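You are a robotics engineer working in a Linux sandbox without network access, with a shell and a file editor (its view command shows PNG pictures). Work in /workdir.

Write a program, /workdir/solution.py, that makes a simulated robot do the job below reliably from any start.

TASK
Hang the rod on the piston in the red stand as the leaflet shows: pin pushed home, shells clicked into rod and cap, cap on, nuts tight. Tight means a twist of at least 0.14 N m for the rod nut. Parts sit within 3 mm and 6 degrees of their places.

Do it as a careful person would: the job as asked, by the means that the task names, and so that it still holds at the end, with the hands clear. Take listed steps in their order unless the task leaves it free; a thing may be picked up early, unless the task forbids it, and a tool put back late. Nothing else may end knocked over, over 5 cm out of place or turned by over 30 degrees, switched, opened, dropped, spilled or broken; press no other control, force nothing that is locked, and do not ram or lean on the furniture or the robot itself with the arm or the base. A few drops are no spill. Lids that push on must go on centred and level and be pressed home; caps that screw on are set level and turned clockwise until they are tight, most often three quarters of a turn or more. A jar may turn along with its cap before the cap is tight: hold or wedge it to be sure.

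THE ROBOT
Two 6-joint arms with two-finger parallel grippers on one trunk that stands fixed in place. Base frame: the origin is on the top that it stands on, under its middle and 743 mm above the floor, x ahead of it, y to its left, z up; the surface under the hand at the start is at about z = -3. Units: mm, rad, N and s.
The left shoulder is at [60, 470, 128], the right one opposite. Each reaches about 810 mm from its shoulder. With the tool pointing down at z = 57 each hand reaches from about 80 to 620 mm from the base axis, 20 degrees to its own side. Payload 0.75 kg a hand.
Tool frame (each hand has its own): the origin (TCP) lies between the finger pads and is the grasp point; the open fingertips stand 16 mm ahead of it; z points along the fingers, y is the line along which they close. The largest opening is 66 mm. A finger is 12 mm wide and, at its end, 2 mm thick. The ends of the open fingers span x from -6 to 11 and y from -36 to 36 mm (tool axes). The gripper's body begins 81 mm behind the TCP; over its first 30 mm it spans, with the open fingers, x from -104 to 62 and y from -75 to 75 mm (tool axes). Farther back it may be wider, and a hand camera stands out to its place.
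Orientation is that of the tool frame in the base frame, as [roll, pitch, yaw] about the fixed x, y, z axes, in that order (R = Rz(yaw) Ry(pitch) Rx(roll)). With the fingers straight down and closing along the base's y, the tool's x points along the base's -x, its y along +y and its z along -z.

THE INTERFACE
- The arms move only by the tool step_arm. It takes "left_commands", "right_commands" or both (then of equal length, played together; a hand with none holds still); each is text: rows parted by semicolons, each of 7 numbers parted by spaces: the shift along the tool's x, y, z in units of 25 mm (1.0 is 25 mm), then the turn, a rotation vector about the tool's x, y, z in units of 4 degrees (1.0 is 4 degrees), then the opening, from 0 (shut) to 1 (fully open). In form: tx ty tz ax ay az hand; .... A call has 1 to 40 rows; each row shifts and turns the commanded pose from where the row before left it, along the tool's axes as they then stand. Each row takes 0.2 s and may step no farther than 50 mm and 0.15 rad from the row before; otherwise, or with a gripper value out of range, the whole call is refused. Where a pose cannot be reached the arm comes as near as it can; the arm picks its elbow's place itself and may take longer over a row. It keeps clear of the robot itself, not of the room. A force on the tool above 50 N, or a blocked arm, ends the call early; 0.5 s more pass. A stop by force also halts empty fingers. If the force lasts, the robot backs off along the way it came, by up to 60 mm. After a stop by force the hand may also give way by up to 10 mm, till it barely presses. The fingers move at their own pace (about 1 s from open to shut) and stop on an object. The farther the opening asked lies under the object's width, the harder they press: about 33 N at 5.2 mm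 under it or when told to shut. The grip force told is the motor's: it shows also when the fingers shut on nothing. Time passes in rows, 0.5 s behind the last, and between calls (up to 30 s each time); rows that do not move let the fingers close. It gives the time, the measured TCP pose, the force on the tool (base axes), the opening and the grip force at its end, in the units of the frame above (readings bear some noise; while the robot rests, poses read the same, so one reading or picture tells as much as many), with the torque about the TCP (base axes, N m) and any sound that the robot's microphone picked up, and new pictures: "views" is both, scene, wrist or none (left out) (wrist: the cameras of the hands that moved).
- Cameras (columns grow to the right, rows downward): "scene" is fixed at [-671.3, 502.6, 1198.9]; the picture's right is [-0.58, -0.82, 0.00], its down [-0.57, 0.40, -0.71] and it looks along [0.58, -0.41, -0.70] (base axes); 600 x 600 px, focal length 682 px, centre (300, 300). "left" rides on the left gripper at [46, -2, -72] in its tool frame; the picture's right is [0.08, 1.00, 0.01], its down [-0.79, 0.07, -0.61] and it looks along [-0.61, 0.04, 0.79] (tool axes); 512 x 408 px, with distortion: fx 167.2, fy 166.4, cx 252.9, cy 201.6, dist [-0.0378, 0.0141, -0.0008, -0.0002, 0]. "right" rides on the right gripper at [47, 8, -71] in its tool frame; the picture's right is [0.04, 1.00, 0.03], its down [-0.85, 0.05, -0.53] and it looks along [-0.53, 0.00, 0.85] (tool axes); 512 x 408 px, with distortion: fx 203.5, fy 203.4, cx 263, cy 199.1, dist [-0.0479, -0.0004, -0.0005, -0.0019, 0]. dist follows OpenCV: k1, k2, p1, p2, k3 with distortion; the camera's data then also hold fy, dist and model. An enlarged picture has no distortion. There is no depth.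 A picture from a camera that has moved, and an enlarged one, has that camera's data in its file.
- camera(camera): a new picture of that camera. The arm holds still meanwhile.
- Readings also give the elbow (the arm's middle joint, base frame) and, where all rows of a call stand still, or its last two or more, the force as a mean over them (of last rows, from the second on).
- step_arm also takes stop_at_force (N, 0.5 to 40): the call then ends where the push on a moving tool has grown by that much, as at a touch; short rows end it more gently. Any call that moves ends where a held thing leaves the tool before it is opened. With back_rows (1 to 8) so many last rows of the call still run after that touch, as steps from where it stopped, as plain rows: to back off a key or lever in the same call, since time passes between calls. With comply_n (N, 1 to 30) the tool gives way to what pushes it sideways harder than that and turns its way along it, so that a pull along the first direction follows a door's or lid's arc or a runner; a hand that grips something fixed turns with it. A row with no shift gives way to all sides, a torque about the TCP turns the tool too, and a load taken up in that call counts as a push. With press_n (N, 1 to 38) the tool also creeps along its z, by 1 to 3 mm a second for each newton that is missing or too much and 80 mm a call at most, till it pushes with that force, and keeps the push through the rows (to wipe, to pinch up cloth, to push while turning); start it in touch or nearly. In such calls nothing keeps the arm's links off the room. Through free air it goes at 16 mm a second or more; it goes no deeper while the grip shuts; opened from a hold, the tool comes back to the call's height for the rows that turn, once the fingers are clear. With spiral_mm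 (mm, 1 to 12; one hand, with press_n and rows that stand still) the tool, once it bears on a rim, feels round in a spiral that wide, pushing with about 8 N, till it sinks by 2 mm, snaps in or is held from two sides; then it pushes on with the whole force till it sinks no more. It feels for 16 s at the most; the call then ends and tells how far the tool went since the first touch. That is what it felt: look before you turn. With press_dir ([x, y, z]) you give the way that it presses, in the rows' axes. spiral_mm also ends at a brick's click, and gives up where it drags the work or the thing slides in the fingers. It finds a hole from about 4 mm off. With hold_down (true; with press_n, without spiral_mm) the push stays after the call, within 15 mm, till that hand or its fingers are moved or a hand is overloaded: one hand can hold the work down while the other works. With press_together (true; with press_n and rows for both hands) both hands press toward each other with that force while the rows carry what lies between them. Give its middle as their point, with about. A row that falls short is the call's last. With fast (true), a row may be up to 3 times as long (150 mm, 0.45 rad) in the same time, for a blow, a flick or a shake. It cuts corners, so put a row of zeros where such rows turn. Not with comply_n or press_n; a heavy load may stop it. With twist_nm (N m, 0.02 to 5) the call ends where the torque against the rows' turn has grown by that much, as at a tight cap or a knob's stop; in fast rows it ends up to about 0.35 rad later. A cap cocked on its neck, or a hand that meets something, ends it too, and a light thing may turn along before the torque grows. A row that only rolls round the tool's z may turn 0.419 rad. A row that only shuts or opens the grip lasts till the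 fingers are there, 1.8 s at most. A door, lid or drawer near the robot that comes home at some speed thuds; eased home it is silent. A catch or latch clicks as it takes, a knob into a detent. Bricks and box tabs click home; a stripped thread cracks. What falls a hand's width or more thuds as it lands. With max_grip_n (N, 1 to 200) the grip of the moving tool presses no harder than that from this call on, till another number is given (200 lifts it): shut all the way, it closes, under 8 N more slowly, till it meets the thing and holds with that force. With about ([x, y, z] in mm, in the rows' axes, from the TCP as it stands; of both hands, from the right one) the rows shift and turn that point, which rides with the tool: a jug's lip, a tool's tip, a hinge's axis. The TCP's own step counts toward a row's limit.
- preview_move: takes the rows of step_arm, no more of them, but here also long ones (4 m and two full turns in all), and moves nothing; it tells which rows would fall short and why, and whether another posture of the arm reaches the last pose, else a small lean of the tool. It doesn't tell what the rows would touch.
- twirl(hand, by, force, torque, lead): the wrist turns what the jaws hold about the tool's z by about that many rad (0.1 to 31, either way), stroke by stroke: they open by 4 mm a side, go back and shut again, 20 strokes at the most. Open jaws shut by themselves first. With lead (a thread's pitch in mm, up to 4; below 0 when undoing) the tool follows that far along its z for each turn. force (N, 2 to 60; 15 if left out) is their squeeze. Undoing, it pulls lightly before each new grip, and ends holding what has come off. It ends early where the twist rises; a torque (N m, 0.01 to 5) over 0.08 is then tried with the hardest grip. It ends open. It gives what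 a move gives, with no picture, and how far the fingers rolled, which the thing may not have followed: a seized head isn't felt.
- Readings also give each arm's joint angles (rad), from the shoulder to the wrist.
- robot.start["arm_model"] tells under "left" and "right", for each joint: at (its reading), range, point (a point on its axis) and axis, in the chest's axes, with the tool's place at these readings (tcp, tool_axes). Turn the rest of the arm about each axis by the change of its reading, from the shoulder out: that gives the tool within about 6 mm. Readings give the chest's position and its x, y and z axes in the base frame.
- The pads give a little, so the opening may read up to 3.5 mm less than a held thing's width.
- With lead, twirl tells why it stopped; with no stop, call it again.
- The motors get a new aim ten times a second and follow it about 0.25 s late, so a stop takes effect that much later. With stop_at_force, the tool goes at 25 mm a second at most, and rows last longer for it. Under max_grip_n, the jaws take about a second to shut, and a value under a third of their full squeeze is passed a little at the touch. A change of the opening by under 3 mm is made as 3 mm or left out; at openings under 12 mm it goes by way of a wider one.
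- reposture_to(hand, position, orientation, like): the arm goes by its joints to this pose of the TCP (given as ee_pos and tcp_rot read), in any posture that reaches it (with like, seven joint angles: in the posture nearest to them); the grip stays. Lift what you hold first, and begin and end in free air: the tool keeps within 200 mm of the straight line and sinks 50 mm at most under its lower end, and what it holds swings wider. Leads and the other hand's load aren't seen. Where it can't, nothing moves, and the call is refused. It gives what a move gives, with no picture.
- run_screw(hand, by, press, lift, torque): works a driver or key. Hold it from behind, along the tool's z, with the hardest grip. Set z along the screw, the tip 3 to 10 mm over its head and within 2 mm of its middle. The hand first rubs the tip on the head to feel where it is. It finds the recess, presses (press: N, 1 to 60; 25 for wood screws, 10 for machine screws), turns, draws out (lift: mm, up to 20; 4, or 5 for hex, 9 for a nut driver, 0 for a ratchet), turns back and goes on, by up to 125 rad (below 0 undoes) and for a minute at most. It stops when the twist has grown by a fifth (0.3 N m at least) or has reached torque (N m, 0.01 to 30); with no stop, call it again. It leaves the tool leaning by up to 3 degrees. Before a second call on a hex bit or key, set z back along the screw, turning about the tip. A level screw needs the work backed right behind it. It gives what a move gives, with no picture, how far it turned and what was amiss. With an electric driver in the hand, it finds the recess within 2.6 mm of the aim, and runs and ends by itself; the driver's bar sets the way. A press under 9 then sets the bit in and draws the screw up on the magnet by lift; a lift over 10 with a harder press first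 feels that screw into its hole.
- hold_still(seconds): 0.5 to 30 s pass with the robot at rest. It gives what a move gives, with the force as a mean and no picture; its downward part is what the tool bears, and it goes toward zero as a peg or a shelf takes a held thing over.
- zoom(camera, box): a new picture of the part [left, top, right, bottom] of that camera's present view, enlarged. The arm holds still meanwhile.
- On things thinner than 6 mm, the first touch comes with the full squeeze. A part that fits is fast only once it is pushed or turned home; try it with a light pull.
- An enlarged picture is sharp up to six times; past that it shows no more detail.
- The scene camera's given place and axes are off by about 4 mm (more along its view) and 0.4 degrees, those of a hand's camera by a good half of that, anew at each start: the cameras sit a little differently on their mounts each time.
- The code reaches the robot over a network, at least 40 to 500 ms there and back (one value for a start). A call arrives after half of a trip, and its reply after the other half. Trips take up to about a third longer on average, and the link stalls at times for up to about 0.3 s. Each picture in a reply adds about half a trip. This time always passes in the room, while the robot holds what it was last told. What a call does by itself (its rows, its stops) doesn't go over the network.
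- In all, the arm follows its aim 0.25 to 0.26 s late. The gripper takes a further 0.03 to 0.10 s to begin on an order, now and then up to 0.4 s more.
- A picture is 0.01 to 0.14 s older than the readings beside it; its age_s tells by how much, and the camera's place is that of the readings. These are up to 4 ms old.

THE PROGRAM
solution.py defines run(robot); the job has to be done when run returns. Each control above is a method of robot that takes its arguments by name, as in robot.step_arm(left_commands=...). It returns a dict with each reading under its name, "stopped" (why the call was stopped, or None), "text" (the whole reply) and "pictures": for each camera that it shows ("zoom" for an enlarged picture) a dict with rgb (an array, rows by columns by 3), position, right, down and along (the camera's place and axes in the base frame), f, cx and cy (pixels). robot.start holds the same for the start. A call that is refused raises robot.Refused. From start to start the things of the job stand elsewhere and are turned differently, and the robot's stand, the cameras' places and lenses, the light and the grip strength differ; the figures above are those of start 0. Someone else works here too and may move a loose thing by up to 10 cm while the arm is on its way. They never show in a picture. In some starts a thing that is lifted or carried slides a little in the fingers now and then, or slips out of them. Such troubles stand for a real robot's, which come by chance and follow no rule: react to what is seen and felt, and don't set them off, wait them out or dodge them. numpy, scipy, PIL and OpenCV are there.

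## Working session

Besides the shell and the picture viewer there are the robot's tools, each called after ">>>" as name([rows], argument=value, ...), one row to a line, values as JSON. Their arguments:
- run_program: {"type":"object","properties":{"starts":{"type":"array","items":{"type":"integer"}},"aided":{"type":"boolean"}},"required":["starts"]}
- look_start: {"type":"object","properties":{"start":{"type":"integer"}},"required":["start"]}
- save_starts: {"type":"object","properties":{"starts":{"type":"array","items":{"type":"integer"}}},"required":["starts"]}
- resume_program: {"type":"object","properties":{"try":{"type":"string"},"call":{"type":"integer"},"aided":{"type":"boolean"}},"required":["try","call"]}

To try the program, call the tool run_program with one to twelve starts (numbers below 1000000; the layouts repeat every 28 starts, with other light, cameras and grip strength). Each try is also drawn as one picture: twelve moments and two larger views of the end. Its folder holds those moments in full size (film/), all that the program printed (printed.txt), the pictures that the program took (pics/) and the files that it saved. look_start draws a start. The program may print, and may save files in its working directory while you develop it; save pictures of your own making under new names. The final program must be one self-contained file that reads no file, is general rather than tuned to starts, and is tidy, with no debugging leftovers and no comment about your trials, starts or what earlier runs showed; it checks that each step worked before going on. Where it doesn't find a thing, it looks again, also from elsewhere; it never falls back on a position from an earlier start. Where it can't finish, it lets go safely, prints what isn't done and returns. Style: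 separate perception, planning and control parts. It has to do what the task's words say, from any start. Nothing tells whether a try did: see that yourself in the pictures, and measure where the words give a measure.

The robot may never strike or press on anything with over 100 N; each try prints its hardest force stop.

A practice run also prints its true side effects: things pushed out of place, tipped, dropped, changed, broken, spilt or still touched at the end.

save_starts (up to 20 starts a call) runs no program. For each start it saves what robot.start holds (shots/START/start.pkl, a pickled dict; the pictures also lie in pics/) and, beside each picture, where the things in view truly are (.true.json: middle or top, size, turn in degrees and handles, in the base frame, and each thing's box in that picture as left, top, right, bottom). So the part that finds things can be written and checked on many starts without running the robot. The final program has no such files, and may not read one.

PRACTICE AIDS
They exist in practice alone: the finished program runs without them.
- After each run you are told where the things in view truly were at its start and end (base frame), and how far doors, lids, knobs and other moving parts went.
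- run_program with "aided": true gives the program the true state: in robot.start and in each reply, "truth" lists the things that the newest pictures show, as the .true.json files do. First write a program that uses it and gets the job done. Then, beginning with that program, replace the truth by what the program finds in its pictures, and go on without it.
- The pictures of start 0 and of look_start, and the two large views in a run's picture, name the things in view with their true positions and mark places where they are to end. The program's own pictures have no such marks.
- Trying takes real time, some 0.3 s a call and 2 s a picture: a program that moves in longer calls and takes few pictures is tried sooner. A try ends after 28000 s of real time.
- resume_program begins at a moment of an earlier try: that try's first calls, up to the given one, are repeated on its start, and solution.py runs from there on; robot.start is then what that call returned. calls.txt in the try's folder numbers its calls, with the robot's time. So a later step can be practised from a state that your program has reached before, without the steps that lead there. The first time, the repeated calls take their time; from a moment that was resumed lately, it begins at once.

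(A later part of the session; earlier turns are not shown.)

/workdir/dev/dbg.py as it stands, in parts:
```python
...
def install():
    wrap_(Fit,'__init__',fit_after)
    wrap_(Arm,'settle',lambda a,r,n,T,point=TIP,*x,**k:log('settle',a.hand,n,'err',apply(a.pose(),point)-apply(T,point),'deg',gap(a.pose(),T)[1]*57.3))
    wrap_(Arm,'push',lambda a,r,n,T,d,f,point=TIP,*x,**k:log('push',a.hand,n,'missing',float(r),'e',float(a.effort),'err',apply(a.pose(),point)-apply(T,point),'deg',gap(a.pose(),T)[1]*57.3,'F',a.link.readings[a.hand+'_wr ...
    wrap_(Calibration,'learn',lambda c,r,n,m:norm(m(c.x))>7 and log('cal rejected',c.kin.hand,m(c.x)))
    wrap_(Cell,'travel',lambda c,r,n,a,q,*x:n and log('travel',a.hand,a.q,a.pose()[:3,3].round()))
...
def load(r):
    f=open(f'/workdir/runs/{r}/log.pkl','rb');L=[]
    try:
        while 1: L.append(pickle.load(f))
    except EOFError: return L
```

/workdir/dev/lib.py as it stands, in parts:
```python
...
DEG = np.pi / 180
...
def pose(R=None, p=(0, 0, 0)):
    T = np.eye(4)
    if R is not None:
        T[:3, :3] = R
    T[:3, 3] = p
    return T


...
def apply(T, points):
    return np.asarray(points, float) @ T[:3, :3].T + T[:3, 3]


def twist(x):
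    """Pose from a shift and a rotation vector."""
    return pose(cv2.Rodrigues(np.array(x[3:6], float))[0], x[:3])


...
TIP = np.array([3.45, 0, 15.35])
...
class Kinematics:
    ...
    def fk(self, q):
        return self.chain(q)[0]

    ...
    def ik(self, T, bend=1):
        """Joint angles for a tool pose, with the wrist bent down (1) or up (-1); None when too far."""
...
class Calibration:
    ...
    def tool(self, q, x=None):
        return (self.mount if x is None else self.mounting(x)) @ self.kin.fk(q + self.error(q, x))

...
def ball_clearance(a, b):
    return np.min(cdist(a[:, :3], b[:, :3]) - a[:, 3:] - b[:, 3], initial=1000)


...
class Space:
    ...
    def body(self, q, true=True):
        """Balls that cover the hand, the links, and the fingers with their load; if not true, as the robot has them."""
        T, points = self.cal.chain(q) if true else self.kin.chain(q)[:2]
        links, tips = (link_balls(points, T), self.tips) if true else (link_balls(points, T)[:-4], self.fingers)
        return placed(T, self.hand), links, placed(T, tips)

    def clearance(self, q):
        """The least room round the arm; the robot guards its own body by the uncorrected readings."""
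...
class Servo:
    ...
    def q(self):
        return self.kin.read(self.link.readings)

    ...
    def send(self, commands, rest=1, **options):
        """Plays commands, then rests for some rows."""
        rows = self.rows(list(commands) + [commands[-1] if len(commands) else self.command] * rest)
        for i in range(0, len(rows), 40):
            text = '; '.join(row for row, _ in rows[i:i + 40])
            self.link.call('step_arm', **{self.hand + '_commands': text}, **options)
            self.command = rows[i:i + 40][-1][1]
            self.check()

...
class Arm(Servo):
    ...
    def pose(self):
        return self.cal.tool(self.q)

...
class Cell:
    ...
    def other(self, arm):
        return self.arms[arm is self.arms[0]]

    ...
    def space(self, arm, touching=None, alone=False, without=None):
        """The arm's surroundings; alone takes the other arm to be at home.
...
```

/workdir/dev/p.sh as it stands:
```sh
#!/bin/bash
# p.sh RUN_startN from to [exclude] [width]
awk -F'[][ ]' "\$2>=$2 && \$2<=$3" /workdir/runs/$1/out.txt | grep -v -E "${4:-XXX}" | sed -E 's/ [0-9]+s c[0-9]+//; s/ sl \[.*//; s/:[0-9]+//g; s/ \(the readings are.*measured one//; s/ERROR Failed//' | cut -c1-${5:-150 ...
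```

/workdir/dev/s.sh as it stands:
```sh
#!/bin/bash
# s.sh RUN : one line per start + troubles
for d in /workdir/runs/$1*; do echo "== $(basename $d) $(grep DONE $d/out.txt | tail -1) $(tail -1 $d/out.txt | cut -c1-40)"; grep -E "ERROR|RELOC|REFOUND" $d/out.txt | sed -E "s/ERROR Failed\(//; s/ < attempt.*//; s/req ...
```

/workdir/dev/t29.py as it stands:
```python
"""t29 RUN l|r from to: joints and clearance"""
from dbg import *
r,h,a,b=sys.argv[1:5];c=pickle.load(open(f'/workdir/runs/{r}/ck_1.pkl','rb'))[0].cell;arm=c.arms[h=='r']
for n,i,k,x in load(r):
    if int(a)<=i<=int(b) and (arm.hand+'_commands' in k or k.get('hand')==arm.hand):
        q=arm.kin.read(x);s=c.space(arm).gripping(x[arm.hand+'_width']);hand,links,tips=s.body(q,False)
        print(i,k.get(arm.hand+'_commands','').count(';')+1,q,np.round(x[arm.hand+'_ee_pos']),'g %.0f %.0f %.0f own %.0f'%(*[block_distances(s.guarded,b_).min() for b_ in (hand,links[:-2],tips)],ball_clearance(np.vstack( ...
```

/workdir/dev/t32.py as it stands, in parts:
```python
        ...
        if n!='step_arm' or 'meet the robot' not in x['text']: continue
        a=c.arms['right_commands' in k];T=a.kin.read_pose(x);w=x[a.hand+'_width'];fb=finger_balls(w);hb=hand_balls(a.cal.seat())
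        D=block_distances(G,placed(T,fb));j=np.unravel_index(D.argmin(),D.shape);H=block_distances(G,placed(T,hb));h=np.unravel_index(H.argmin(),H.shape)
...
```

>>> run_program(starts=[152,180,133,134,141,121,132,112,114,115,116,120], aided=true)

```text
start 152: the program ran to its end; ended at 5389 s after 2201 calls; force stops 0; side effects: none; picture: runs/048_start152/film.png
truly, at the start (base frame, mm): studded rod middle [108.0, 177.0, 7.0], turned 161.0 degrees; wrist pin middle [179.0, 332.0, 19.0], turned -92.0 degrees; rod cap middle [336.0, -87.0, 12.0], turned 36.0 degrees; bearing shell middle [189.0, -305.0, 8.0], turned -2.0 degrees; bearing shell middle [203.0, -424.0, 8.0], turned -110.0 degrees; rod nut middle [77.0, -7.0, 2.0], turned -94.0 degrees; bare piston middle [176.0, 11.0, 37.0], turned 178.0 degrees; leaflet middle [377.0, 218.0, 121.0], turned -81.0 degrees
truly, at the end (base frame, mm): studded rod middle [177.0, 11.0, 115.0], turned 178.0 degrees; wrist pin middle [180.0, 332.0, 19.0], turned -92.0 degrees; rod cap middle [336.0, -87.0, 12.0], turned 36.0 degrees; bearing shell middle [189.0, -305.0, 8.0], turned -2.0 degrees; bearing shell middle [203.0, -424.0, 8.0], turned -110.0 degrees; rod nut middle [47.0, -100.0, 2.0], turned -5.0 degrees; rod nut middle [77.0, -7.0, 2.0], turned -94.0 degrees; leaflet middle [377.0, 218.0, 121.0], turned -81.0 degrees

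start 180: the program ran to its end; ended at 2243 s after 1112 calls; force stops 0; side effects: none; picture: runs/048_start180/film.png
truly, at the start (base frame, mm): studded rod middle [108.0, 177.0, 7.0], turned 161.0 degrees; wrist pin middle [179.0, 332.0, 19.0], turned -92.0 degrees; rod cap middle [336.0, -87.0, 12.0], turned 36.0 degrees; bearing shell middle [189.0, -305.0, 8.0], turned -2.0 degrees; bearing shell middle [203.0, -424.0, 8.0], turned -110.0 degrees; rod nut middle [77.0, -7.0, 2.0], turned -94.0 degrees; bare piston middle [176.0, 11.0, 37.0], turned 178.0 degrees; leaflet middle [377.0, 218.0, 121.0], turned -81.0 degrees
truly, at the end (base frame, mm): studded rod middle [175.0, 11.0, 115.0], turned 178.0 degrees; wrist pin middle [175.0, 12.0, 40.0], turned 88.0 degrees; rod cap middle [175.0, 11.0, 187.0], turned 178.0 degrees; bearing shell middle [175.0, 11.0, 159.0], turned -2.0 degrees; bearing shell middle [175.0, 11.0, 183.0], turned -2.0 degrees; rod nut middle [174.0, -21.0, 202.0], turned -34.0 degrees; rod nut middle [176.0, 43.0, 202.0], turned -96.0 degrees; leaflet middle [377.0, 218.0, 121.0], turned -81.0 degrees

start 133: the program ran to its end; ended at 1923 s after 1231 calls; force stops 0; side effects: none; picture: runs/048_start133/film.png
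truly, at the start (base frame, mm): studded rod middle [29.0, 153.0, 2.0], turned -160.0 degrees; wrist pin middle [97.0, 254.0, 13.0], turned -85.0 degrees; rod cap middle [234.0, -127.0, 7.0], turned -156.0 degrees; bearing shell middle [91.0, -161.0, 1.0], turned -46.0 degrees; bearing shell middle [190.0, -329.0, 3.0], turned 158.0 degrees; rod nut middle [203.0, -443.0, -2.0], turned -146.0 degrees; rod nut middle [405.0, -236.0, -2.0], turned 54.0 degrees; leaflet middle [423.0, 158.0, 120.0], turned -79.0 degrees; lead chart middle [708.0, 285.0, 120.0], turned 95.0 degrees
truly, at the end (base frame, mm): studded rod middle [134.0, -63.0, 99.0], turned 4.0 degrees; wrist pin middle [134.0, -63.0, 32.0], turned -86.0 degrees; rod cap middle [135.0, -63.0, 163.0], turned -176.0 degrees; bearing shell middle [135.0, -63.0, 159.0], turned 4.0 degrees; bearing shell middle [134.0, -63.0, 138.0], turned -176.0 degrees; rod nut middle [136.0, -91.0, 177.0], turned 78.0 degrees; rod nut middle [132.0, -34.0, 176.0], turned -104.0 degrees; leaflet middle [423.0, 158.0, 120.0], turned -79.0 degrees

start 134: the program ran to its end; ended at 2135 s after 1167 calls; force stops 0; side effects: none; picture: runs/048_start134/film.png
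truly, at the start (base frame, mm): studded rod middle [317.0, 210.0, 3.0], turned -156.0 degrees; wrist pin middle [187.0, 313.0, 14.0], turned -93.0 degrees; rod cap middle [196.0, -194.0, 8.0], turned 156.0 degrees; bearing shell middle [409.0, 25.0, 3.0], turned 158.0 degrees; bearing shell middle [200.0, -306.0, 3.0], turned 166.0 degrees; rod nut middle [77.0, -354.0, -2.0], turned 138.0 degrees; rod nut middle [353.0, 29.0, -2.0], turned -143.0 degrees; bare piston middle [182.0, -8.0, 31.0], turned 177.0 degrees; leaflet middle [549.0, 293.0, 120.0], turned -91.0 degrees
truly, at the end (base frame, mm): studded rod middle [181.0, -8.0, 107.0], turned 178.0 degrees; wrist pin middle [181.0, -7.0, 34.0], turned -92.0 degrees; rod cap middle [181.0, -8.0, 176.0], turned -2.0 degrees; bearing shell middle [181.0, -8.0, 149.0], turned -2.0 degrees; bearing shell middle [181.0, -8.0, 172.0], turned -2.0 degrees; rod nut middle [180.0, -39.0, 190.0], turned -115.0 degrees; rod nut middle [182.0, 22.0, 191.0], turned 53.0 degrees; leaflet middle [549.0, 293.0, 120.0], turned -91.0 degrees

start 141: the program ran to its end; ended at 2017 s after 1284 calls; force stops 0; side effects: none; picture: runs/048_start141/film.png
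truly, at the start (base frame, mm): studded rod middle [399.0, -150.0, 6.0], turned -12.0 degrees; wrist pin middle [382.0, -251.0, 18.0], turned 89.0 degrees; rod cap middle [528.0, 372.0, 11.0], turned 177.0 degrees; bearing shell middle [484.0, 234.0, 7.0], turned 135.0 degrees; bearing shell middle [398.0, 317.0, 7.0], turned 178.0 degrees; rod nut middle [529.0, 126.0, 1.0], turned -134.0 degrees; rod nut middle [273.0, 130.0, 1.0], turned 61.0 degrees; leaflet middle [176.0, -106.0, 125.0], turned 90.0 degrees; bare piston middle [377.0, 69.0, 36.0], turned -1.0 degrees
truly, at the end (base frame, mm): studded rod middle [377.0, 69.0, 114.0], turned -180.0 degrees; wrist pin middle [377.0, 70.0, 38.0], turned -89.0 degrees; rod cap middle [377.0, 69.0, 185.0], turned -180.0 degrees; bearing shell middle [377.0, 69.0, 181.0], turned 179.0 degrees; bearing shell middle [377.0, 69.0, 157.0], turned -179.0 degrees; rod nut middle [377.0, 101.0, 200.0], turned -118.0 degrees; rod nut middle [377.0, 37.0, 200.0], turned 64.0 degrees

start 121: the program ran to its end; ended at 2349 s after 1401 calls; force stops 1, the hardest at 50 N; side effects: none; picture: runs/048_start121/film.png
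truly, at the start (base frame, mm): studded rod middle [119.0, 185.0, 8.0], turned -176.0 degrees; wrist pin middle [148.0, 306.0, 19.0], turned -93.0 degrees; rod cap middle [277.0, 133.0, 12.0], turned -156.0 degrees; bearing shell middle [112.0, 89.0, 8.0], turned -167.0 degrees; bearing shell middle [223.0, -84.0, 6.0], turned 160.0 degrees; rod nut middle [274.0, -172.0, 3.0], turned -53.0 degrees; rod nut middle [40.0, -234.0, 3.0], turned 138.0 degrees; leaflet middle [486.0, 165.0, 119.0], turned -86.0 degrees; bare piston middle [140.0, -14.0, 37.0], turned 177.0 degrees
truly, at the end (base frame, mm): studded rod middle [139.0, -13.0, 115.0], turned -3.0 degrees; wrist pin middle [139.0, -14.0, 40.0], turned -93.0 degrees; rod cap middle [139.0, -13.0, 186.0], turned -3.0 degrees; bearing shell middle [139.0, -13.0, 158.0], turned 176.0 degrees; rod nut middle [141.0, 19.0, 201.0], turned 79.0 degrees; rod nut middle [137.0, -44.0, 202.0], turned 134.0 degrees

start 132: the program ran to its end; ended at 2070 s after 1256 calls; force stops 0; side effects: none; picture: runs/048_start132/film.png
truly, at the start (base frame, mm): studded rod middle [141.0, 180.0, 5.0], turned 146.0 degrees; wrist pin middle [102.0, 323.0, 17.0], turned -89.0 degrees; rod cap middle [271.0, -38.0, 10.0], turned -94.0 degrees; bearing shell middle [80.0, -75.0, 19.0], turned 129.0 degrees; bearing shell middle [237.0, -260.0, 6.0], turned 61.0 degrees; rod nut middle [151.0, -280.0, 0.0], turned 31.0 degrees; rod nut middle [133.0, -352.0, 0.0], turned -103.0 degrees; leaflet middle [395.0, 333.0, 134.0], turned -92.0 degrees; lead chart middle [714.0, 316.0, 137.0], turned 91.0 degrees
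truly, at the end (base frame, mm): studded rod middle [119.0, 4.0, 116.0], turned 2.0 degrees; wrist pin middle [119.0, 4.0, 39.0], turned -88.0 degrees; rod cap middle [119.0, 4.0, 190.0], turned 2.0 degrees; bearing shell middle [119.0, 4.0, 186.0], turned 2.0 degrees; bearing shell middle [119.0, 4.0, 161.0], turned 3.0 degrees; rod nut middle [120.0, -29.0, 206.0], turned 177.0 degrees; rod nut middle [117.0, 37.0, 205.0], turned -64.0 degrees; leaflet middle [395.0, 333.0, 134.0], turned -92.0 degrees

start 112: the program ran to its end; ended at 1742 s after 1006 calls; force stops 0; side effects: none; picture: runs/048_start112/film.png
truly, at the start (base frame, mm): studded rod middle [190.0, 132.0, 7.0], turned 131.0 degrees; wrist pin middle [155.0, 298.0, 18.0], turned -90.0 degrees; rod cap middle [-4.0, -275.0, 12.0], turned -58.0 degrees; bearing shell middle [296.0, -198.0, 8.0], turned -27.0 degrees; bearing shell middle [288.0, -338.0, 8.0], turned 75.0 degrees; rod nut middle [154.0, -131.0, 3.0], turned 136.0 degrees; rod nut middle [46.0, -130.0, 3.0], turned 110.0 degrees; leaflet middle [465.0, 301.0, 127.0], turned -75.0 degrees
truly, at the end (base frame, mm): studded rod middle [162.0, -23.0, 107.0], turned 0.0 degrees; rod cap middle [162.0, -24.0, 173.0], turned -1.0 degrees; bearing shell middle [162.0, -24.0, 169.0], turned -1.0 degrees; bearing shell middle [162.0, -23.0, 147.0], turned 179.0 degrees; rod nut middle [162.0, 6.0, 187.0], turned 56.0 degrees; rod nut middle [162.0, -53.0, 187.0], turned 160.0 degrees; leaflet middle [465.0, 301.0, 127.0], turned -75.0 degrees

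start 114: the program ran to its end; ended at 1728 s after 1107 calls; force stops 0; side effects: none; picture: runs/048_start114/film.png
truly, at the start (base frame, mm): studded rod middle [232.0, 227.0, 9.0], turned 171.0 degrees; wrist pin middle [160.0, 341.0, 20.0], turned -89.0 degrees; rod cap middle [13.0, -347.0, 14.0], turned -55.0 degrees; bearing shell middle [341.0, -205.0, 10.0], turned -123.0 degrees; bearing shell middle [275.0, -347.0, 10.0], turned -71.0 degrees; rod nut middle [284.0, -129.0, 5.0], turned -60.0 degrees; rod nut middle [183.0, -190.0, 5.0], turned -60.0 degrees; leaflet middle [460.0, 301.0, 124.0], turned -81.0 degrees; lead chart middle [772.0, 332.0, 124.0], turned 91.0 degrees
truly, at the end (base frame, mm): studded rod middle [177.0, 23.0, 105.0], turned 0.0 degrees; wrist pin middle [176.0, 22.0, 38.0], turned 90.0 degrees; rod cap middle [177.0, 24.0, 168.0], turned 0.0 degrees; bearing shell middle [177.0, 24.0, 165.0], turned 0.0 degrees; bearing shell middle [177.0, 24.0, 143.0], turned 1.0 degrees; rod nut middle [177.0, 53.0, 181.0], turned -140.0 degrees; rod nut middle [176.0, -4.0, 182.0], turned -21.0 degrees; leaflet middle [460.0, 301.0, 124.0], turned -81.0 degrees

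start 115: the program ran to its end; ended at 1798 s after 1024 calls; force stops 0; side effects: none; picture: runs/048_start115/film.png
truly, at the start (base frame, mm): studded rod middle [194.0, 216.0, 3.0], turned 156.0 degrees; wrist pin middle [200.0, 351.0, 14.0], turned -96.0 degrees; rod cap middle [306.0, 60.0, 8.0], turned -49.0 degrees; bearing shell middle [130.0, -106.0, 3.0], turned -64.0 degrees; bearing shell middle [64.0, -335.0, 3.0], turned -61.0 degrees; rod nut middle [249.0, -233.0, -2.0], turned 5.0 degrees; rod nut middle [199.0, -255.0, -2.0], turned -21.0 degrees; bare piston middle [178.0, 32.0, 31.0], turned 174.0 degrees; leaflet middle [513.0, 347.0, 117.0], turned -90.0 degrees
truly, at the end (base frame, mm): studded rod middle [178.0, 32.0, 107.0], turned -5.0 degrees; wrist pin middle [178.0, 31.0, 34.0], turned 86.0 degrees; rod cap middle [178.0, 31.0, 177.0], turned 175.0 degrees; bearing shell middle [178.0, 31.0, 173.0], turned -6.0 degrees; bearing shell middle [178.0, 32.0, 149.0], turned 175.0 degrees; rod nut middle [181.0, 63.0, 191.0], turned -90.0 degrees; rod nut middle [176.0, 1.0, 191.0], turned -36.0 degrees; leaflet middle [513.0, 347.0, 117.0], turned -90.0 degrees

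start 116: the program ran to its end; ended at 2048 s after 1020 calls; force stops 0; side effects: none; picture: runs/048_start116/film.png
truly, at the start (base frame, mm): studded rod middle [174.0, 174.0, 10.0], turned 167.0 degrees; wrist pin middle [183.0, 308.0, 21.0], turned -92.0 degrees; rod cap middle [302.0, 42.0, 15.0], turned -147.0 degrees; bearing shell middle [179.0, -243.0, 11.0], turned 28.0 degrees; bearing shell middle [172.0, -330.0, 11.0], turned -123.0 degrees; rod nut middle [346.0, -216.0, 5.0], turned 68.0 degrees; rod nut middle [244.0, -318.0, 5.0], turned 40.0 degrees; bare piston middle [181.0, -12.0, 38.0], turned 178.0 degrees; leaflet middle [495.0, 219.0, 133.0], turned -91.0 degrees
truly, at the end (base frame, mm): studded rod middle [182.0, -11.0, 112.0], turned -1.0 degrees; wrist pin middle [181.0, -11.0, 41.0], turned 89.0 degrees; rod cap middle [182.0, -10.0, 179.0], turned -2.0 degrees; bearing shell middle [182.0, -11.0, 153.0], turned -1.0 degrees; bearing shell middle [182.0, -10.0, 175.0], turned -2.0 degrees; rod nut middle [181.0, -41.0, 194.0], turned -67.0 degrees; rod nut middle [182.0, 19.0, 193.0], turned 173.0 degrees; leaflet middle [495.0, 219.0, 133.0], turned -91.0 degrees

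start 120: the program ran to its end; ended at 1931 s after 1137 calls; force stops 0; side effects: none; picture: runs/048_start120/film.png
truly, at the start (base frame, mm): studded rod middle [190.0, 206.0, 9.0], turned -158.0 degrees; wrist pin middle [183.0, 337.0, 20.0], turned -93.0 degrees; rod cap middle [381.0, -97.0, 14.0], turned 54.0 degrees; bearing shell middle [293.0, -31.0, 9.0], turned 142.0 degrees; bearing shell middle [325.0, -209.0, 9.0], turned -150.0 degrees; rod nut middle [278.0, 62.0, 4.0], turned 160.0 degrees; rod nut middle [350.0, -361.0, 4.0], turned 126.0 degrees; leaflet middle [513.0, 197.0, 133.0], turned -85.0 degrees; bare piston middle [176.0, 16.0, 37.0], turned 177.0 degrees
truly, at the end (base frame, mm): studded rod middle [177.0, 17.0, 111.0], turned 177.0 degrees; wrist pin middle [177.0, 17.0, 40.0], turned -93.0 degrees; rod cap middle [177.0, 17.0, 179.0], turned -3.0 degrees; bearing shell middle [177.0, 17.0, 152.0], turned 177.0 degrees; bearing shell middle [177.0, 17.0, 175.0], turned -3.0 degrees; rod nut middle [175.0, -13.0, 194.0], turned -50.0 degrees; rod nut middle [178.0, 47.0, 193.0], turned -178.0 degrees; leaflet middle [513.0, 197.0, 133.0], turned -85.0 degrees
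```

```bash
cd /workdir/dev; ./s.sh 048 6 150 | grep -v "^== .*pin checked"
```

```text
[603 1025s] REFOUND nut [ 149.01 -129.79 3.01] [-0. 0. 1.]
[371 586s] RELOCATED cap [325.27 -5.53 14.72]
[196 379s] 'the left arm stopped: stopped in row 10 (left hand): the held thing left the tool; the commanded pose is now the measured one') check < se
[225 425s] REFOUND pin [202.47 348.66 15.72] [0. 0.01 1. ]
[357 632s] RELOCATED shell [330.18 -68.46 4.88]
[589 1129s] 'the nut does not go onto its stud') start_nut < <lambda>
[588 943s] REFOUND nut [278.16 59.8 3.86] [-0.01 -0.01 1. ]
[582 900s] RELOCATED shell [ 380.87 -131.31 7.93]
[611 953s] RELOCATED shell [286.4 2.29 7.11]
[854 1336s] 'the right arm stopped: stopped in row 18 (right hand): the force on the tool passed its limit at 50 N (the readings are from after the st
[910 1420s] 'the nut does not go onto its stud') start_nut < <lambda>
[518 785s] 'the left arm stopped: out of reach') check < send < follow < traverse < travel < travel < acquire < fetch < present < lay_shell < fit_shel
[736 1122s] 'the left arm stopped: out of reach') check < send < follow < traverse < travel < travel < acquire < fetch < present < start_nut < <lambda
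[806 1232s] RELOCATED nut [324.52 -12.68 -0.22]
[457 680s] RELOCATED shell [ 293.43 -218.6 1.87]
[493 731s] RELOCATED shell [480.03 -89.3 3.47]
[680 1013s] RELOCATED nut [323.15 -53.6 -1.29]
[263 495s] 'the shell is not where it should be') measure < sight < approach < pick < acquire < fetch < present < lay_shell < fit_shell < <lambda>
[290 549s] REFOUND shell [399.87 74.1 4.34] [ 0. -0.01 1. ]
[545 933s] 'the nut does not go onto its stud') start_nut < <lambda>
[610 1047s] 'the nut is not where it should be') measure < sight < draw_out < fetch < present < start_nut < <lambda>
[636 1096s] REFOUND nut [ 72.54 -322.41 -0.26] [-0.5 -0.87 -0.01]
[665 1156s] RELOCATED nut [305.3 -92.47 -0.71]
[358 587s] 'the shell is not where it should be') measure < sight < approach < pick < acquire < fetch < present < lay_shell < fit_shell < <lambda>
[381 622s] REFOUND shell [530.04 289.3 7.87] [-0. 0.01 1. ]
[494 789s] RELOCATED cap [ 451.55 -103.46 13.02]
== 048_start152 [173 347s c122] DONE rod in the piston [2201 5389s c838] END
[188 381s] 'the left arm stopped: stopped in row 7 (left hand): the held thing left the tool; the commanded pose is now the measured one') check < sen
[442 978s] 'the pin was not found') make_sure < start_pin
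[685 1572s] 'the pin was not found') make_sure < start_pin
[937 2192s] 'the pin was not found') make_sure < start_pin
[1202 2877s] 'the pin was not found') make_sure < start_pin
[1451 3514s] 'the pin was not found') make_sure < start_pin
[488 945s] 'the right arm cannot move straight there') line < slide < draw_out < fetch < present < start_nut < <lambda>
```

```bash
cd /workdir/dev; ./p.sh 048_start152 173 235 'travel' 150 | head -40; ./p.sh 048_start180 465 530 'fit' 170 | head -30; ./p.sh 048_start134 585 612 'XXX' 170 | head -30; grep -h ">>" ../runs/048_start132/out.txt | grep -v click | cut -c1-220 | head -4; ./p.sh 048_start121 835 856 'fit' 260 | head
```

```text
[173] fit26 measure_base stand sc 0.43 [439, 298, 506] [-0.02 -0.02 -0.02 0.01 -0.01 -0. ]
[173] fit27 measure_base piston sc 0.55 [191, 140, 192] [ 0.07 -0.08 -0. -0.01 -0.01 0.08]
[173] fit28 inspect rod sc 0.51 [332, 179, 319] [ 0.01 1.09 -0.25 0.24 -0.2 0.05]
[173] inspect rod in piston [ 0.69 0.19 43.51 -0.04 -0.65 179.95]
[173]    TRUTH rod[ 1  0 78] y0 t0
[173] DONE rod in the piston
[173] CHECKPOINT 3 call 173
[179] fit29 sight pin sc 0.67 [210, 222] [-0.08 0.22 -0.1 0.03 -0.09 0.09]
[182] fit30 sight pin sc 0.69 [209, 221] [ 0.11 -0.11 -0.04 0.11 0.01 0.04]
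[183] settle left 0 err [ 0.26 -0.42 0.92] deg 0.17
[186] push left 3 missing -0.02 e 0.00 err [-0. -0.1 -0.02] deg 0.18 F [0.8, -0.8, 2.6]
[187] grip pin left dw -0.85
[188]   >> step_arm stopped in row 7 (left hand): the held thing left the tool; the commanded pose is now the measured one
[188] ('the left arm stopped: stopped in row 7 (left hand): the held thing left the tool; the commanded pose is now the measured one') check < send < 
[188]    TRUTH rod[ 1  0 78] y0 t0
[211] fit31 test pin sc 0.13 [207, 221] [-0.68 -0.56 0.17 0.37 1.7 3.29]
[211] fit32 test pin sc 0.13 [207, 222] [-0.04 0.01 0.06 0.02 0.06 -0.06]
[213] fit33 test pin sc 0.09 [209, 222] [-1.86 -1.05 -0.36 -0.35 -0.45 3.54]
[213] fit34 test pin sc 0.10 [209, 222] [-0.17 -0.05 -0.07 -0.01 -0.3 -0.43]
[228] fit35 test pin sc 0.25 [115] [ 1.49 0.46 -0.01 -0.05 0.32 0.04]
[228] fit36 test pin sc 0.25 [116] [ 0.09 -0.01 -0.04 -0.02 -0.01 0.07]
[229] fit37 test pin sc 0.00 [] [0. 0. 0. 0. 0. 0.]
[229] fit38 test pin sc 0.00 [] [0. 0. 0. 0. 0. 0.]
[233] fit39 test pin sc 0.21 [214, 221] [-3.93 -0.44 0.06 4.05 -0.5 0.17]
[233] fit40 test pin sc 0.21 [214, 220] [-0.24 -0.07 -0.07 -0.03 0.27 -0.19]

[474] push left 19 missing 3.42 e 10.00 err [-0.09 -0.3 3.42] deg 0.53 F [0.4, -3.0, 12.4]
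[480] inspect cap in rod [ 0.24 0.2 131.77 179.88 0.05 -0.09]
[480]    TRUTH rod[ 0  0 78] y0 t0 pin[0 0 3] y-90 t90 cap[ -1   1 150] y0 t180 shell[  0   1 122] y-181 t0 shell[ -1   1 146] y-180 t180
[480] DONE cap on
[480] CHECKPOINT 8 call 480
[484] travel right [1.4 0.26 2.05 0.66 0.44 2.96] [ 85. -22. 31.]
[488] ('the right arm cannot move straight there') line < slide < draw_out < fetch < present < start_nut < <lambda> < attempt
[488]    TRUTH rod[ 0  0 78] y0 t0 pin[0 0 3] y-90 t90 cap[ -1   1 150] y0 t180 shell[  0   1 122] y-181 t0 shell[ -1   1 146] y-180 t180
[491] travel right [1.39 0.24 2.19 1.41 0.3 2.03] [ 84. -22. 31.]
[498] settle right 2 err [-0.17 0.28 -0.04] deg 0.44
[503] push right 5 missing 4.04 e 2.00 err [0.53 1.06 4.04] deg 0.51 F [0.2, 0.0, 5.1]
[510] travel right [-0. -0.35 1.46 0. 1.85 -0. ] [ 319. -467. 368.]
[511] travel left [-1.54 0.69 1.04 -0.02 1.39 1.66] [ 75. -66. 75.]
[520] settle left 1 err [-0.16 0.29 -0.01] deg 0.22
[523] settle left 3 err [-0.04 -0.14 0.89] deg 0.19
[524] grip nut left dw -0.28
[526] travel left [-1.29 0.28 1.17 -0.02 1.67 -0.78] [180. 46. 234.]
[529] travel right [ 1.81 0.03 2.09 -1.61 1.01 -2.36] [130. -27. 216.]

[586] stroke peak 0.13 13 9/12.2 10 6
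[589] fit106 look rod sc 0.51 [161, 286, 204] [-0.05 -0.17 0.01 0.11 0.04 0.39]
[589] fit107 look nut sc 0.48 [141, 114, 48] [-0.15 0.25 -0.5 0.23 0.31 -1.1 ]
[589] nutlook h 8.65 yaw 30.35 rod [-1.5 0.09 0.8 ]
[589]    TRUTH rod[ 1  2 76] y0 t1 pin[0 0 3] y-270 t90 cap[  1   3 145] y-180 t179 shell[  1   3 118] y-180 t1 shell[  1   3 141] y-180 t179 nut[  2  35 167] y-209 t1
[589] DONE first nut on
[589] CHECKPOINT 9 call 589
[592] travel right [ 1.84 0.06 2.47 -0.28 1.33 2.25] [ 77. -336. 31.]
[595] fit108 sight nut sc 0.55 [107] [ 0.84 -0.56 -0.16 -0.43 -0.24 -5.41]
[599] settle right 3 err [ 0.23 -0.1 0.2 ] deg 0.38
[605] push right 6 missing 2.67 e 2.00 err [-0.2 -0.75 2.67] deg 0.59 F [-3.7, -2.6, 18.2]
[610] fit109 sight nut sc 0.04 [116] [ -1.25 -3.74 0.1 0.03 -0.06 -18.41]
[610] fit110 sight nut sc 0.05 [114] [ 3.1 -5.44 0.3 0.37 -0.56 -15.81]
[610] fit111 sight nut sc 0.05 [115] [ 1.09 -2.63 0.07 -0.39 0.42 0.85]
[610] fit112 sight nut sc 0.05 [114] [ 4.42 -6.13 -0.22 0.52 -1.59 -44.53]
[610] fit113 sight nut sc 0.06 [116] [ 1.04 -1.52 0.1 -0.11 -0.06 -3.72]
[610] ('the nut is not where it should be') measure < sight < draw_out < fetch < present < start_nut < <lambda> < attempt
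[610]    TRUTH rod[ 1  2 76] y0 t1 pin[0 0 3] y-270 t90 cap[  1   3 145] y-180 t179 shell[  1   3 118] y-180 t1 shell[  1   3 141] y-180 t179 nut[  2  35 167] y-209 t1

[518 785s c183]   >> step_arm left hand out of reach, approached as far as the arm can: row 39 (row 39: the arm can't take that pose from this posture; short by 14.0 mm and 0.087 rad)
[568 867s c187]   >> step_arm heard: snap
[629 964s c193]   >> step_arm heard: snap
[736 1122s c206]   >> step_arm left hand out of reach, approached as far as the arm can: row 26 (row 26: the arm can't take that pose from this posture; short by 7.0 mm and 0.017 rad)
[841] push right 7 missing 3.98 e 6.00 err [ 0.29 -0.32 3.98] deg 0.11 F [0.4, -2.3, 14.0]
[844] align nut in rod [ 0. -31.71 164.22 -0.14 0.01 59.68] w 12.90
[850] stroke peak 0.09 8 9 9
[853] nutlook h 8.60 yaw 7.34 rod [0.97 0.26 0.19]
[853]    TRUTH rod[ 0  1 78] y0 t1 pin[0 0 3] y-90 t90 cap[  0   3 149] y1 t179 shell[  0   3 145] y181 t179 shell[  0   2 121] y180 t1 nut[ -1 -29 173] y-53 t1
[853] DONE first nut on
[853] CHECKPOINT 9 call 853
[854]   >> step_arm stopped in row 18 (right hand): the force on the tool passed its limit at 50 N
[854] ('the right arm stopped: stopped in row 18 (right hand): the force on the tool passed its limit at 50 N') check < send < follow < traverse < travel < approach < pick < acquire < fetch < present < start_nut < <lambda> < attempt
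[854]    TRUTH rod[ 0  1 78] y0 t1 pin[0 0 3] y-90 t90 cap[  0   3 149] y1 t179 shell[  0   3 145] y181 t179 shell[  0   2 121] y180 t1 nut[ -1 -29 173] y-53 t1
```

```bash
cd /workdir/dev; export PYTHONPATH=.:$PYTHONPATH; cat ../src/14_search.py; grep -n "PIN_REST_HEIGHT\|PLATE_HEIGHT" ../src/13_parts.py | head -3; sed -n '/^def pin_rest_solids/,/^def /p;/^def cradle_solids/,/^def /p;/^def tray_solids/,/^def /p' ../src/13_parts.py;  python3 t29.py 048_start121 r 850 860
```

```text
class Search:
    """Combs the bench for a part, by the level edges on which several views agree."""

    CELL, LAYER, SECTORS = 2, 3, 12  # mm a cell, mm between heights, directions of edges

    def __init__(self, bench, views):
        self.bench, self.views, self.layers = bench, views, {}
        self.size = tuple(n // self.CELL for n in bench.SIZE)
        self.fields = [self.field(view) for view in views]

    def cells(self, points):
        return (np.asarray(points)[..., :2] - self.bench.CORNER + 0.5) / self.CELL - 0.5

    def points(self, cells):
        return self.bench.points((np.asarray(cells) + 0.5) * self.CELL - 0.5)

    def field(self, view):
        """A view from above: its edges as doubled-angle vectors times its weight, and that weight."""
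        image = blur(self.bench.flatten(view, np.sqrt(view.rgb + np.float32(10))), 0.7)
        gx, gy = cv2.Sobel(image, -1, 1, 0), cv2.Sobel(image, -1, 0, 1)
        field = cv2.resize(np.dstack([(gx * gx - gy * gy).sum(2), 2 * (gx * gy).sum(2)]), self.size)
        weight = cv2.erode(cv2.resize(self.bench.sharpness(view), self.size), np.ones((3, 3)))
        coarse = cv2.resize(weight, None, fx=0.2, fy=0.2) > 0
        coarse[coarse] = ~view.hidden(self.points(np.argwhere(coarse)[:, ::-1] * 5 + 2) + 10 * EZ)
        weight *= cv2.resize(coarse.astype(np.float32), self.size)
        usual = np.percentile(norm(field[weight > 0]), 80) if weight.any() else 1
        return np.dstack([field * (weight / (norm(field) + np.float32(usual)))[..., None], weight])

    def layer(self, index):
        """For each direction, how surely there is an edge in each cell at one height."""
        if index not in self.layers:
            total = 0
            for view, field in zip(self.views, self.fields):
                share = index * self.LAYER / (view.T[2, 3] - self.bench.z)
                shrink = np.column_stack([np.eye(2) * (1 - share), self.cells(view.T[:3, 3]) * share])
                total = total + cv2.warpAffine(field, shrink, self.size)
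            mean = total[..., :2] / (total[..., 2:] + np.float32(0.1))
            turns = np.arange(self.SECTORS, dtype=np.float32) * np.float32(2 * np.pi / self.SECTORS)
            maps = [np.maximum(mean[..., 0] * np.cos(a) + mean[..., 1] * np.sin(a) - 0.3 * norm(mean), 0) for a in turns]
            self.layers[index] = [cv2.convertScaleAbs(m + cv2.dilate(m, None), alpha=180) for m in maps]
        return self.layers[index]

    def stencil(self, shape, T):
        """Level edge points, with their directions, that show from above when a body has pose T."""
        shown = []
        for x, y in hexagon(200):
            eye = apply(inv(T), (x, y, 500))
            edges = shape.facing(eye)
            shown.append(edges[~shape.blocks(edges[:, 0], eye), :2])
        edges = np.concatenate(shown)
        points, tangents = apply(T, edges[:, 0]), edges[:, 1] @ T[:3, :3].T
        level = np.flatnonzero((np.abs(tangents[:, 2]) < 0.8) & (points[:, 2] < 66))
        chosen = np.random.default_rng(0).choice(level, 120)
        return points[chosen], np.arctan2(tangents[chosen, 1], tangents[chosen, 0])

    def sweep(self, part, rest, window):
        """For each cell of a window, the best likeness to a part lying there, and the turn that gives it."""
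        points, headings = self.stencil(part.shape, rest)
        radius = norm(points[:, :2]).max()
        repeats = sum((rest @ twin @ inv(rest))[2, 2] > 0.99 for twin in part.twins)
        low, high = window
        best, turns = np.zeros((2, *(high - low)[::-1]), np.float32)
        for angle in np.linspace(0, 2 * np.pi / repeats, int(1.5 * radius / repeats) + 1, endpoint=False):
            offsets = np.round(points @ rot(2, angle).T / [self.CELL, self.CELL, self.LAYER]).astype(int)
            sectors = np.round((headings + angle + np.pi / 2) / np.pi * self.SECTORS).astype(int) % self.SECTORS
            likeness = np.zeros(best.shape, np.uint16)
            for offset, sector in zip(offsets, sectors):
                (x0, y0), (x1, y1) = np.maximum(low + offset[:2], 0), np.minimum(high + offset[:2], self.size)
                x, y = low + offset[:2]
                likeness[y0 - y:y1 - y, x0 - x:x1 - x] += self.layer(offset[2])[sector][y0:y1, x0:x1]
            turns[likeness > best] = angle
            best = np.maximum(best, likeness)
        return best / 255 / len(points), turns

    def taken(self, bodies, height):
        """The cells in which some bodies, given as (shape, pose), reach through a height."""
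        mask = np.zeros(self.size[::-1], np.uint8)
        for shape, T in bodies:
            for low, high in shape.boxes:
                points = apply(T, corners(low - 2, high + 2))
                if points[:, 2].min() < self.bench.z + height < points[:, 2].max():
                    cv2.fillConvexPoly(mask, cv2.convexHull(np.round(self.cells(points)).astype(np.int32)), 1)
        return mask > 0

    def guesses(self, part, rests, bodies, near, reach, count):
        """The likeliest (likeness, pose) of a part within reach of a place."""
        window = np.clip(self.cells(np.add(near[:2], [[-reach], [reach]])), [[0, 0], [9, 9]],
                         np.subtract(self.size, [[9], [0]])).astype(int)
        (x0, y0), (x1, y1) = window
        found, covered = [], 0
        if part.extent > 400:
            covered = cv2.resize(grow(grow(self.bench.bare, -25), 50).astype(np.uint8), self.size)
        for rest in rests:
            likeness, turns = self.sweep(part, rest, window)
            barred = self.taken(bodies, apply(rest, part.shape.middle)[2]) | (covered > 0)
            if apply(rest, part.shape.corners)[:, 2].min() > 1:
                barred |= ~self.taken(bodies, 6)
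            likeness[barred[y0:y1, x0:x1]] = 0
            for _ in range(count):
                _, peak, _, cell = cv2.minMaxLoc(likeness)
                found.append((peak, pose(rot(2, turns[cell[::-1]]), self.points(window[0] + cell)) @ rest))
                cv2.circle(likeness, cell, int(4 + part.extent / 12), 0, -1)
        return sorted(found, key=lambda guess: -guess[0])[:count]

    def best_views(self, part, T, count):
        """The views that show most of a part at pose T."""
        column, row = np.clip(self.cells(apply(T, part.outline)), 0, np.subtract(self.size, 1)).astype(int).T
        weights = np.array([field[row, column, 2].mean() for field in self.fields])
        return [self.views[i] for i in np.argsort(-weights)[:count] if weights[i] > 0]

    def candidates(self, part, rests, bodies, near=(0, 0), reach=2000, count=8, growth=1e-5):
        """Fits of a part that lies in one of some ways beside other bodies, the likeliest first.

        growth is the doubt in its size.
        """
        rated = []
        for likeness, T in self.guesses(part, rests, bodies, near, reach, count):
            spread = np.r_[np.maximum(lying_spread(T, 2.5, 0.06), np.repeat([1, 0], 3)), growth]
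            fit = Fit(part.shape, self.best_views(part, T, 5 + int(part.extent / 100)), T, spread, 0.5)
            rated.append((likeness + merit(part, fit) - 0.3 * buried(fit, bodies), fit))
        return [fit for _, fit in sorted(rated, key=lambda pair: -pair[0])]
7:PLATE_HEIGHT, PIN_REST_HEIGHT = 12., 21.5
150:        return [self.lying(rest, height) for rest in self.rests[:count] for height in (0, PLATE_HEIGHT * self.size)]
def tray_solids():
    return [box_solid((-19.9, -48.2, 0), (19.9, 48.2, 2.7))] + both_sides(lambda s: [
        box_solid((-11.6, 24.2 * s, 2.7), (11.6, 38 * s, 13.1)), box_solid((-11.6, 38.8 * s, 2.7), (11.6, 45.6 * s, 18.8))])


def cradle_solids():
def cradle_solids():
    return [box_solid((-12, -80, 0), (12, 80, 2.7))] + both_sides(lambda s: [
        Prism(0, (-6, 6), np.add(mirrored([(24.7, 2.7), (24.7, 27), (21.7, 27), (0, 5.1)]), (42.4 * s, 0)))])


def pin_rest_solids():
def pin_rest_solids():
    return [box_solid((-35, -18, 0), (35, 18, 2.7))] + both_sides(lambda s: [
        Prism(0, (18 * s, 26 * s), mirrored([(11, 2.7), (11, 16.2), (8, 16.2), (0, 8.2)]))])


def finger_solid(side, width=0., margin=0.):
850 5 [ 1.42  0.3   1.12 -0.06  1.74  2.91] [136. -38. 242.] g 101 156 129 own 4 
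854 38 [1.33 0.14 1.4  0.04 1.42 1.51] [157. -43. 229.] g 133 186 163 own 31 
856 4 [1.33 0.15 1.39 0.03 1.44 1.52] [157. -45. 230.] g 133 186 164 own 30 
857 4 [1.33 0.15 1.39 0.03 1.44 1.53] [158. -45. 229.] g 134 186 165 own 30 
858 7 [1.33 0.15 1.28 0.03 1.56 1.54] [157. -50. 263.] g 144 196 176 own 26 
859 12 [ 1.05  0.16  1.9  -0.18  1.1   1.65] [ 272. -164.   77.] g 192 217 215 own 42 
860 3 [ 1.05  0.16  1.9  -0.18  1.1   1.65] [ 272. -164.   77.] g 192 217 215 own 42 
```

```bash
cd /workdir/dev; export PYTHONPATH=.:$PYTHONPATH; cat > t33.py <<'E'
"""t33 RUN call: commanded path of a call"""
from dbg import *
r,call=sys.argv[1],int(sys.argv[2]);c=pickle.load(open(f'/workdir/runs/{r}/ck_{sys.argv[3] if len(sys.argv)>3 else 1}.pkl','rb'))[0].cell;L=load(r);R={}
for n,i,k,x in L:
    if i==call: break
    R.update(x)
a=c.arms['right_commands' in k];c.link.readings=R;q=a.q;T=a.kin.fk(q);s=c.space(a);print('other',c.other(a).q,c.other(a).pose()[:3,3]);print(x[a.hand+'_wrist_force'],x['stopped'])
for j,row in enumerate(k[a.hand+'_commands'].split(';'),1):
    v=np.array(row.split(),float);T=T@twist(v[:6]*np.repeat([25,4*DEG],3));q=a.kin.ik(T,np.sign(q[4]));h,l,t=s.body(q)
    if j%2==0: print(j,q,apply(a.cal.tool(q),TIP).round(),'cl %.0f'%s.clearance(q),'other %.0f own %.0f'%(ball_clearance(np.vstack([h,l,t]),s.balls),ball_clearance(np.vstack([h,t]),l[3:])))
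E
python3 t33.py 048_start121 854 9
```

```text
other [-2.   -0.04  2.08  1.51  1.02  0.42] [ 53.32  38.73 229.52]
[-1.8, -5.7, -2.8] stopped in row 18 (right hand): the force on the tool passed its limit at 50 N (the readings are from after the stop); the commanded pose is now the measured one
2 [ 1.4   0.28  1.15 -0.06  1.72  2.83] [141. -45. 233.] cl -8 other 69 own 7
4 [ 1.39  0.27  1.18 -0.06  1.7   2.71] [147. -46. 227.] cl 7 other 73 own 12
6 [ 1.37  0.26  1.21 -0.05  1.67  2.56] [154. -48. 220.] cl 3 other 79 own 16
8 [ 1.34  0.25  1.26 -0.05  1.63  2.38] [163. -52. 212.] cl 7 other 84 own 19
10 [ 1.32  0.24  1.3  -0.05  1.59  2.18] [173. -56. 202.] cl 17 other 82 own 23
12 [ 1.29  0.23  1.36 -0.04  1.54  1.96] [183. -62. 191.] cl 29 other 84 own 26
14 [ 1.25  0.21  1.42 -0.04  1.49  1.71] [194. -70. 179.] cl 41 other 92 own 28
16 [ 1.22  0.2   1.48 -0.03  1.44  1.46] [205. -78. 167.] cl 35 other 107 own 30
18 [ 1.18  0.19  1.54 -0.03  1.38  1.2 ] [216. -88. 154.] cl 40 other 128 own 32
20 [ 1.15  0.17  1.6  -0.02  1.33  0.93] [227. -99. 141.] cl 52 other 142 own 34
22 [ 1.11  0.16  1.66 -0.02  1.27  0.68] [ 237. -111.  129.] cl 46 other 147 own 36
24 [ 1.08  0.14  1.72 -0.01  1.22  0.43] [ 246. -123.  117.] cl 49 other 156 own 38
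26 [ 1.05  0.13  1.78 -0.01  1.17  0.19] [ 253. -135.  106.] cl 58 other 170 own 39
28 [ 1.02  0.12  1.83 -0.01  1.13 -0.02] [ 260. -146.   96.] cl 68 other 183 own 41
30 [ 0.99  0.11  1.88 -0.    1.09 -0.21] [ 265. -156.   87.] cl 76 other 196 own 42
32 [ 0.97  0.1   1.92 -0.    1.05 -0.38] [ 269. -165.   79.] cl 68 other 210 own 43
34 [ 0.95  0.09  1.95  0.    1.03 -0.51] [ 272. -173.   73.] cl 63 other 209 own 44
36 [ 0.94  0.09  1.97  0.    1.01 -0.61] [ 274. -179.   69.] cl 58 other 207 own 44
38 [ 0.93  0.08  1.98  0.    1.   -0.65] [ 275. -181.   67.] cl 57 other 206 own 44
```

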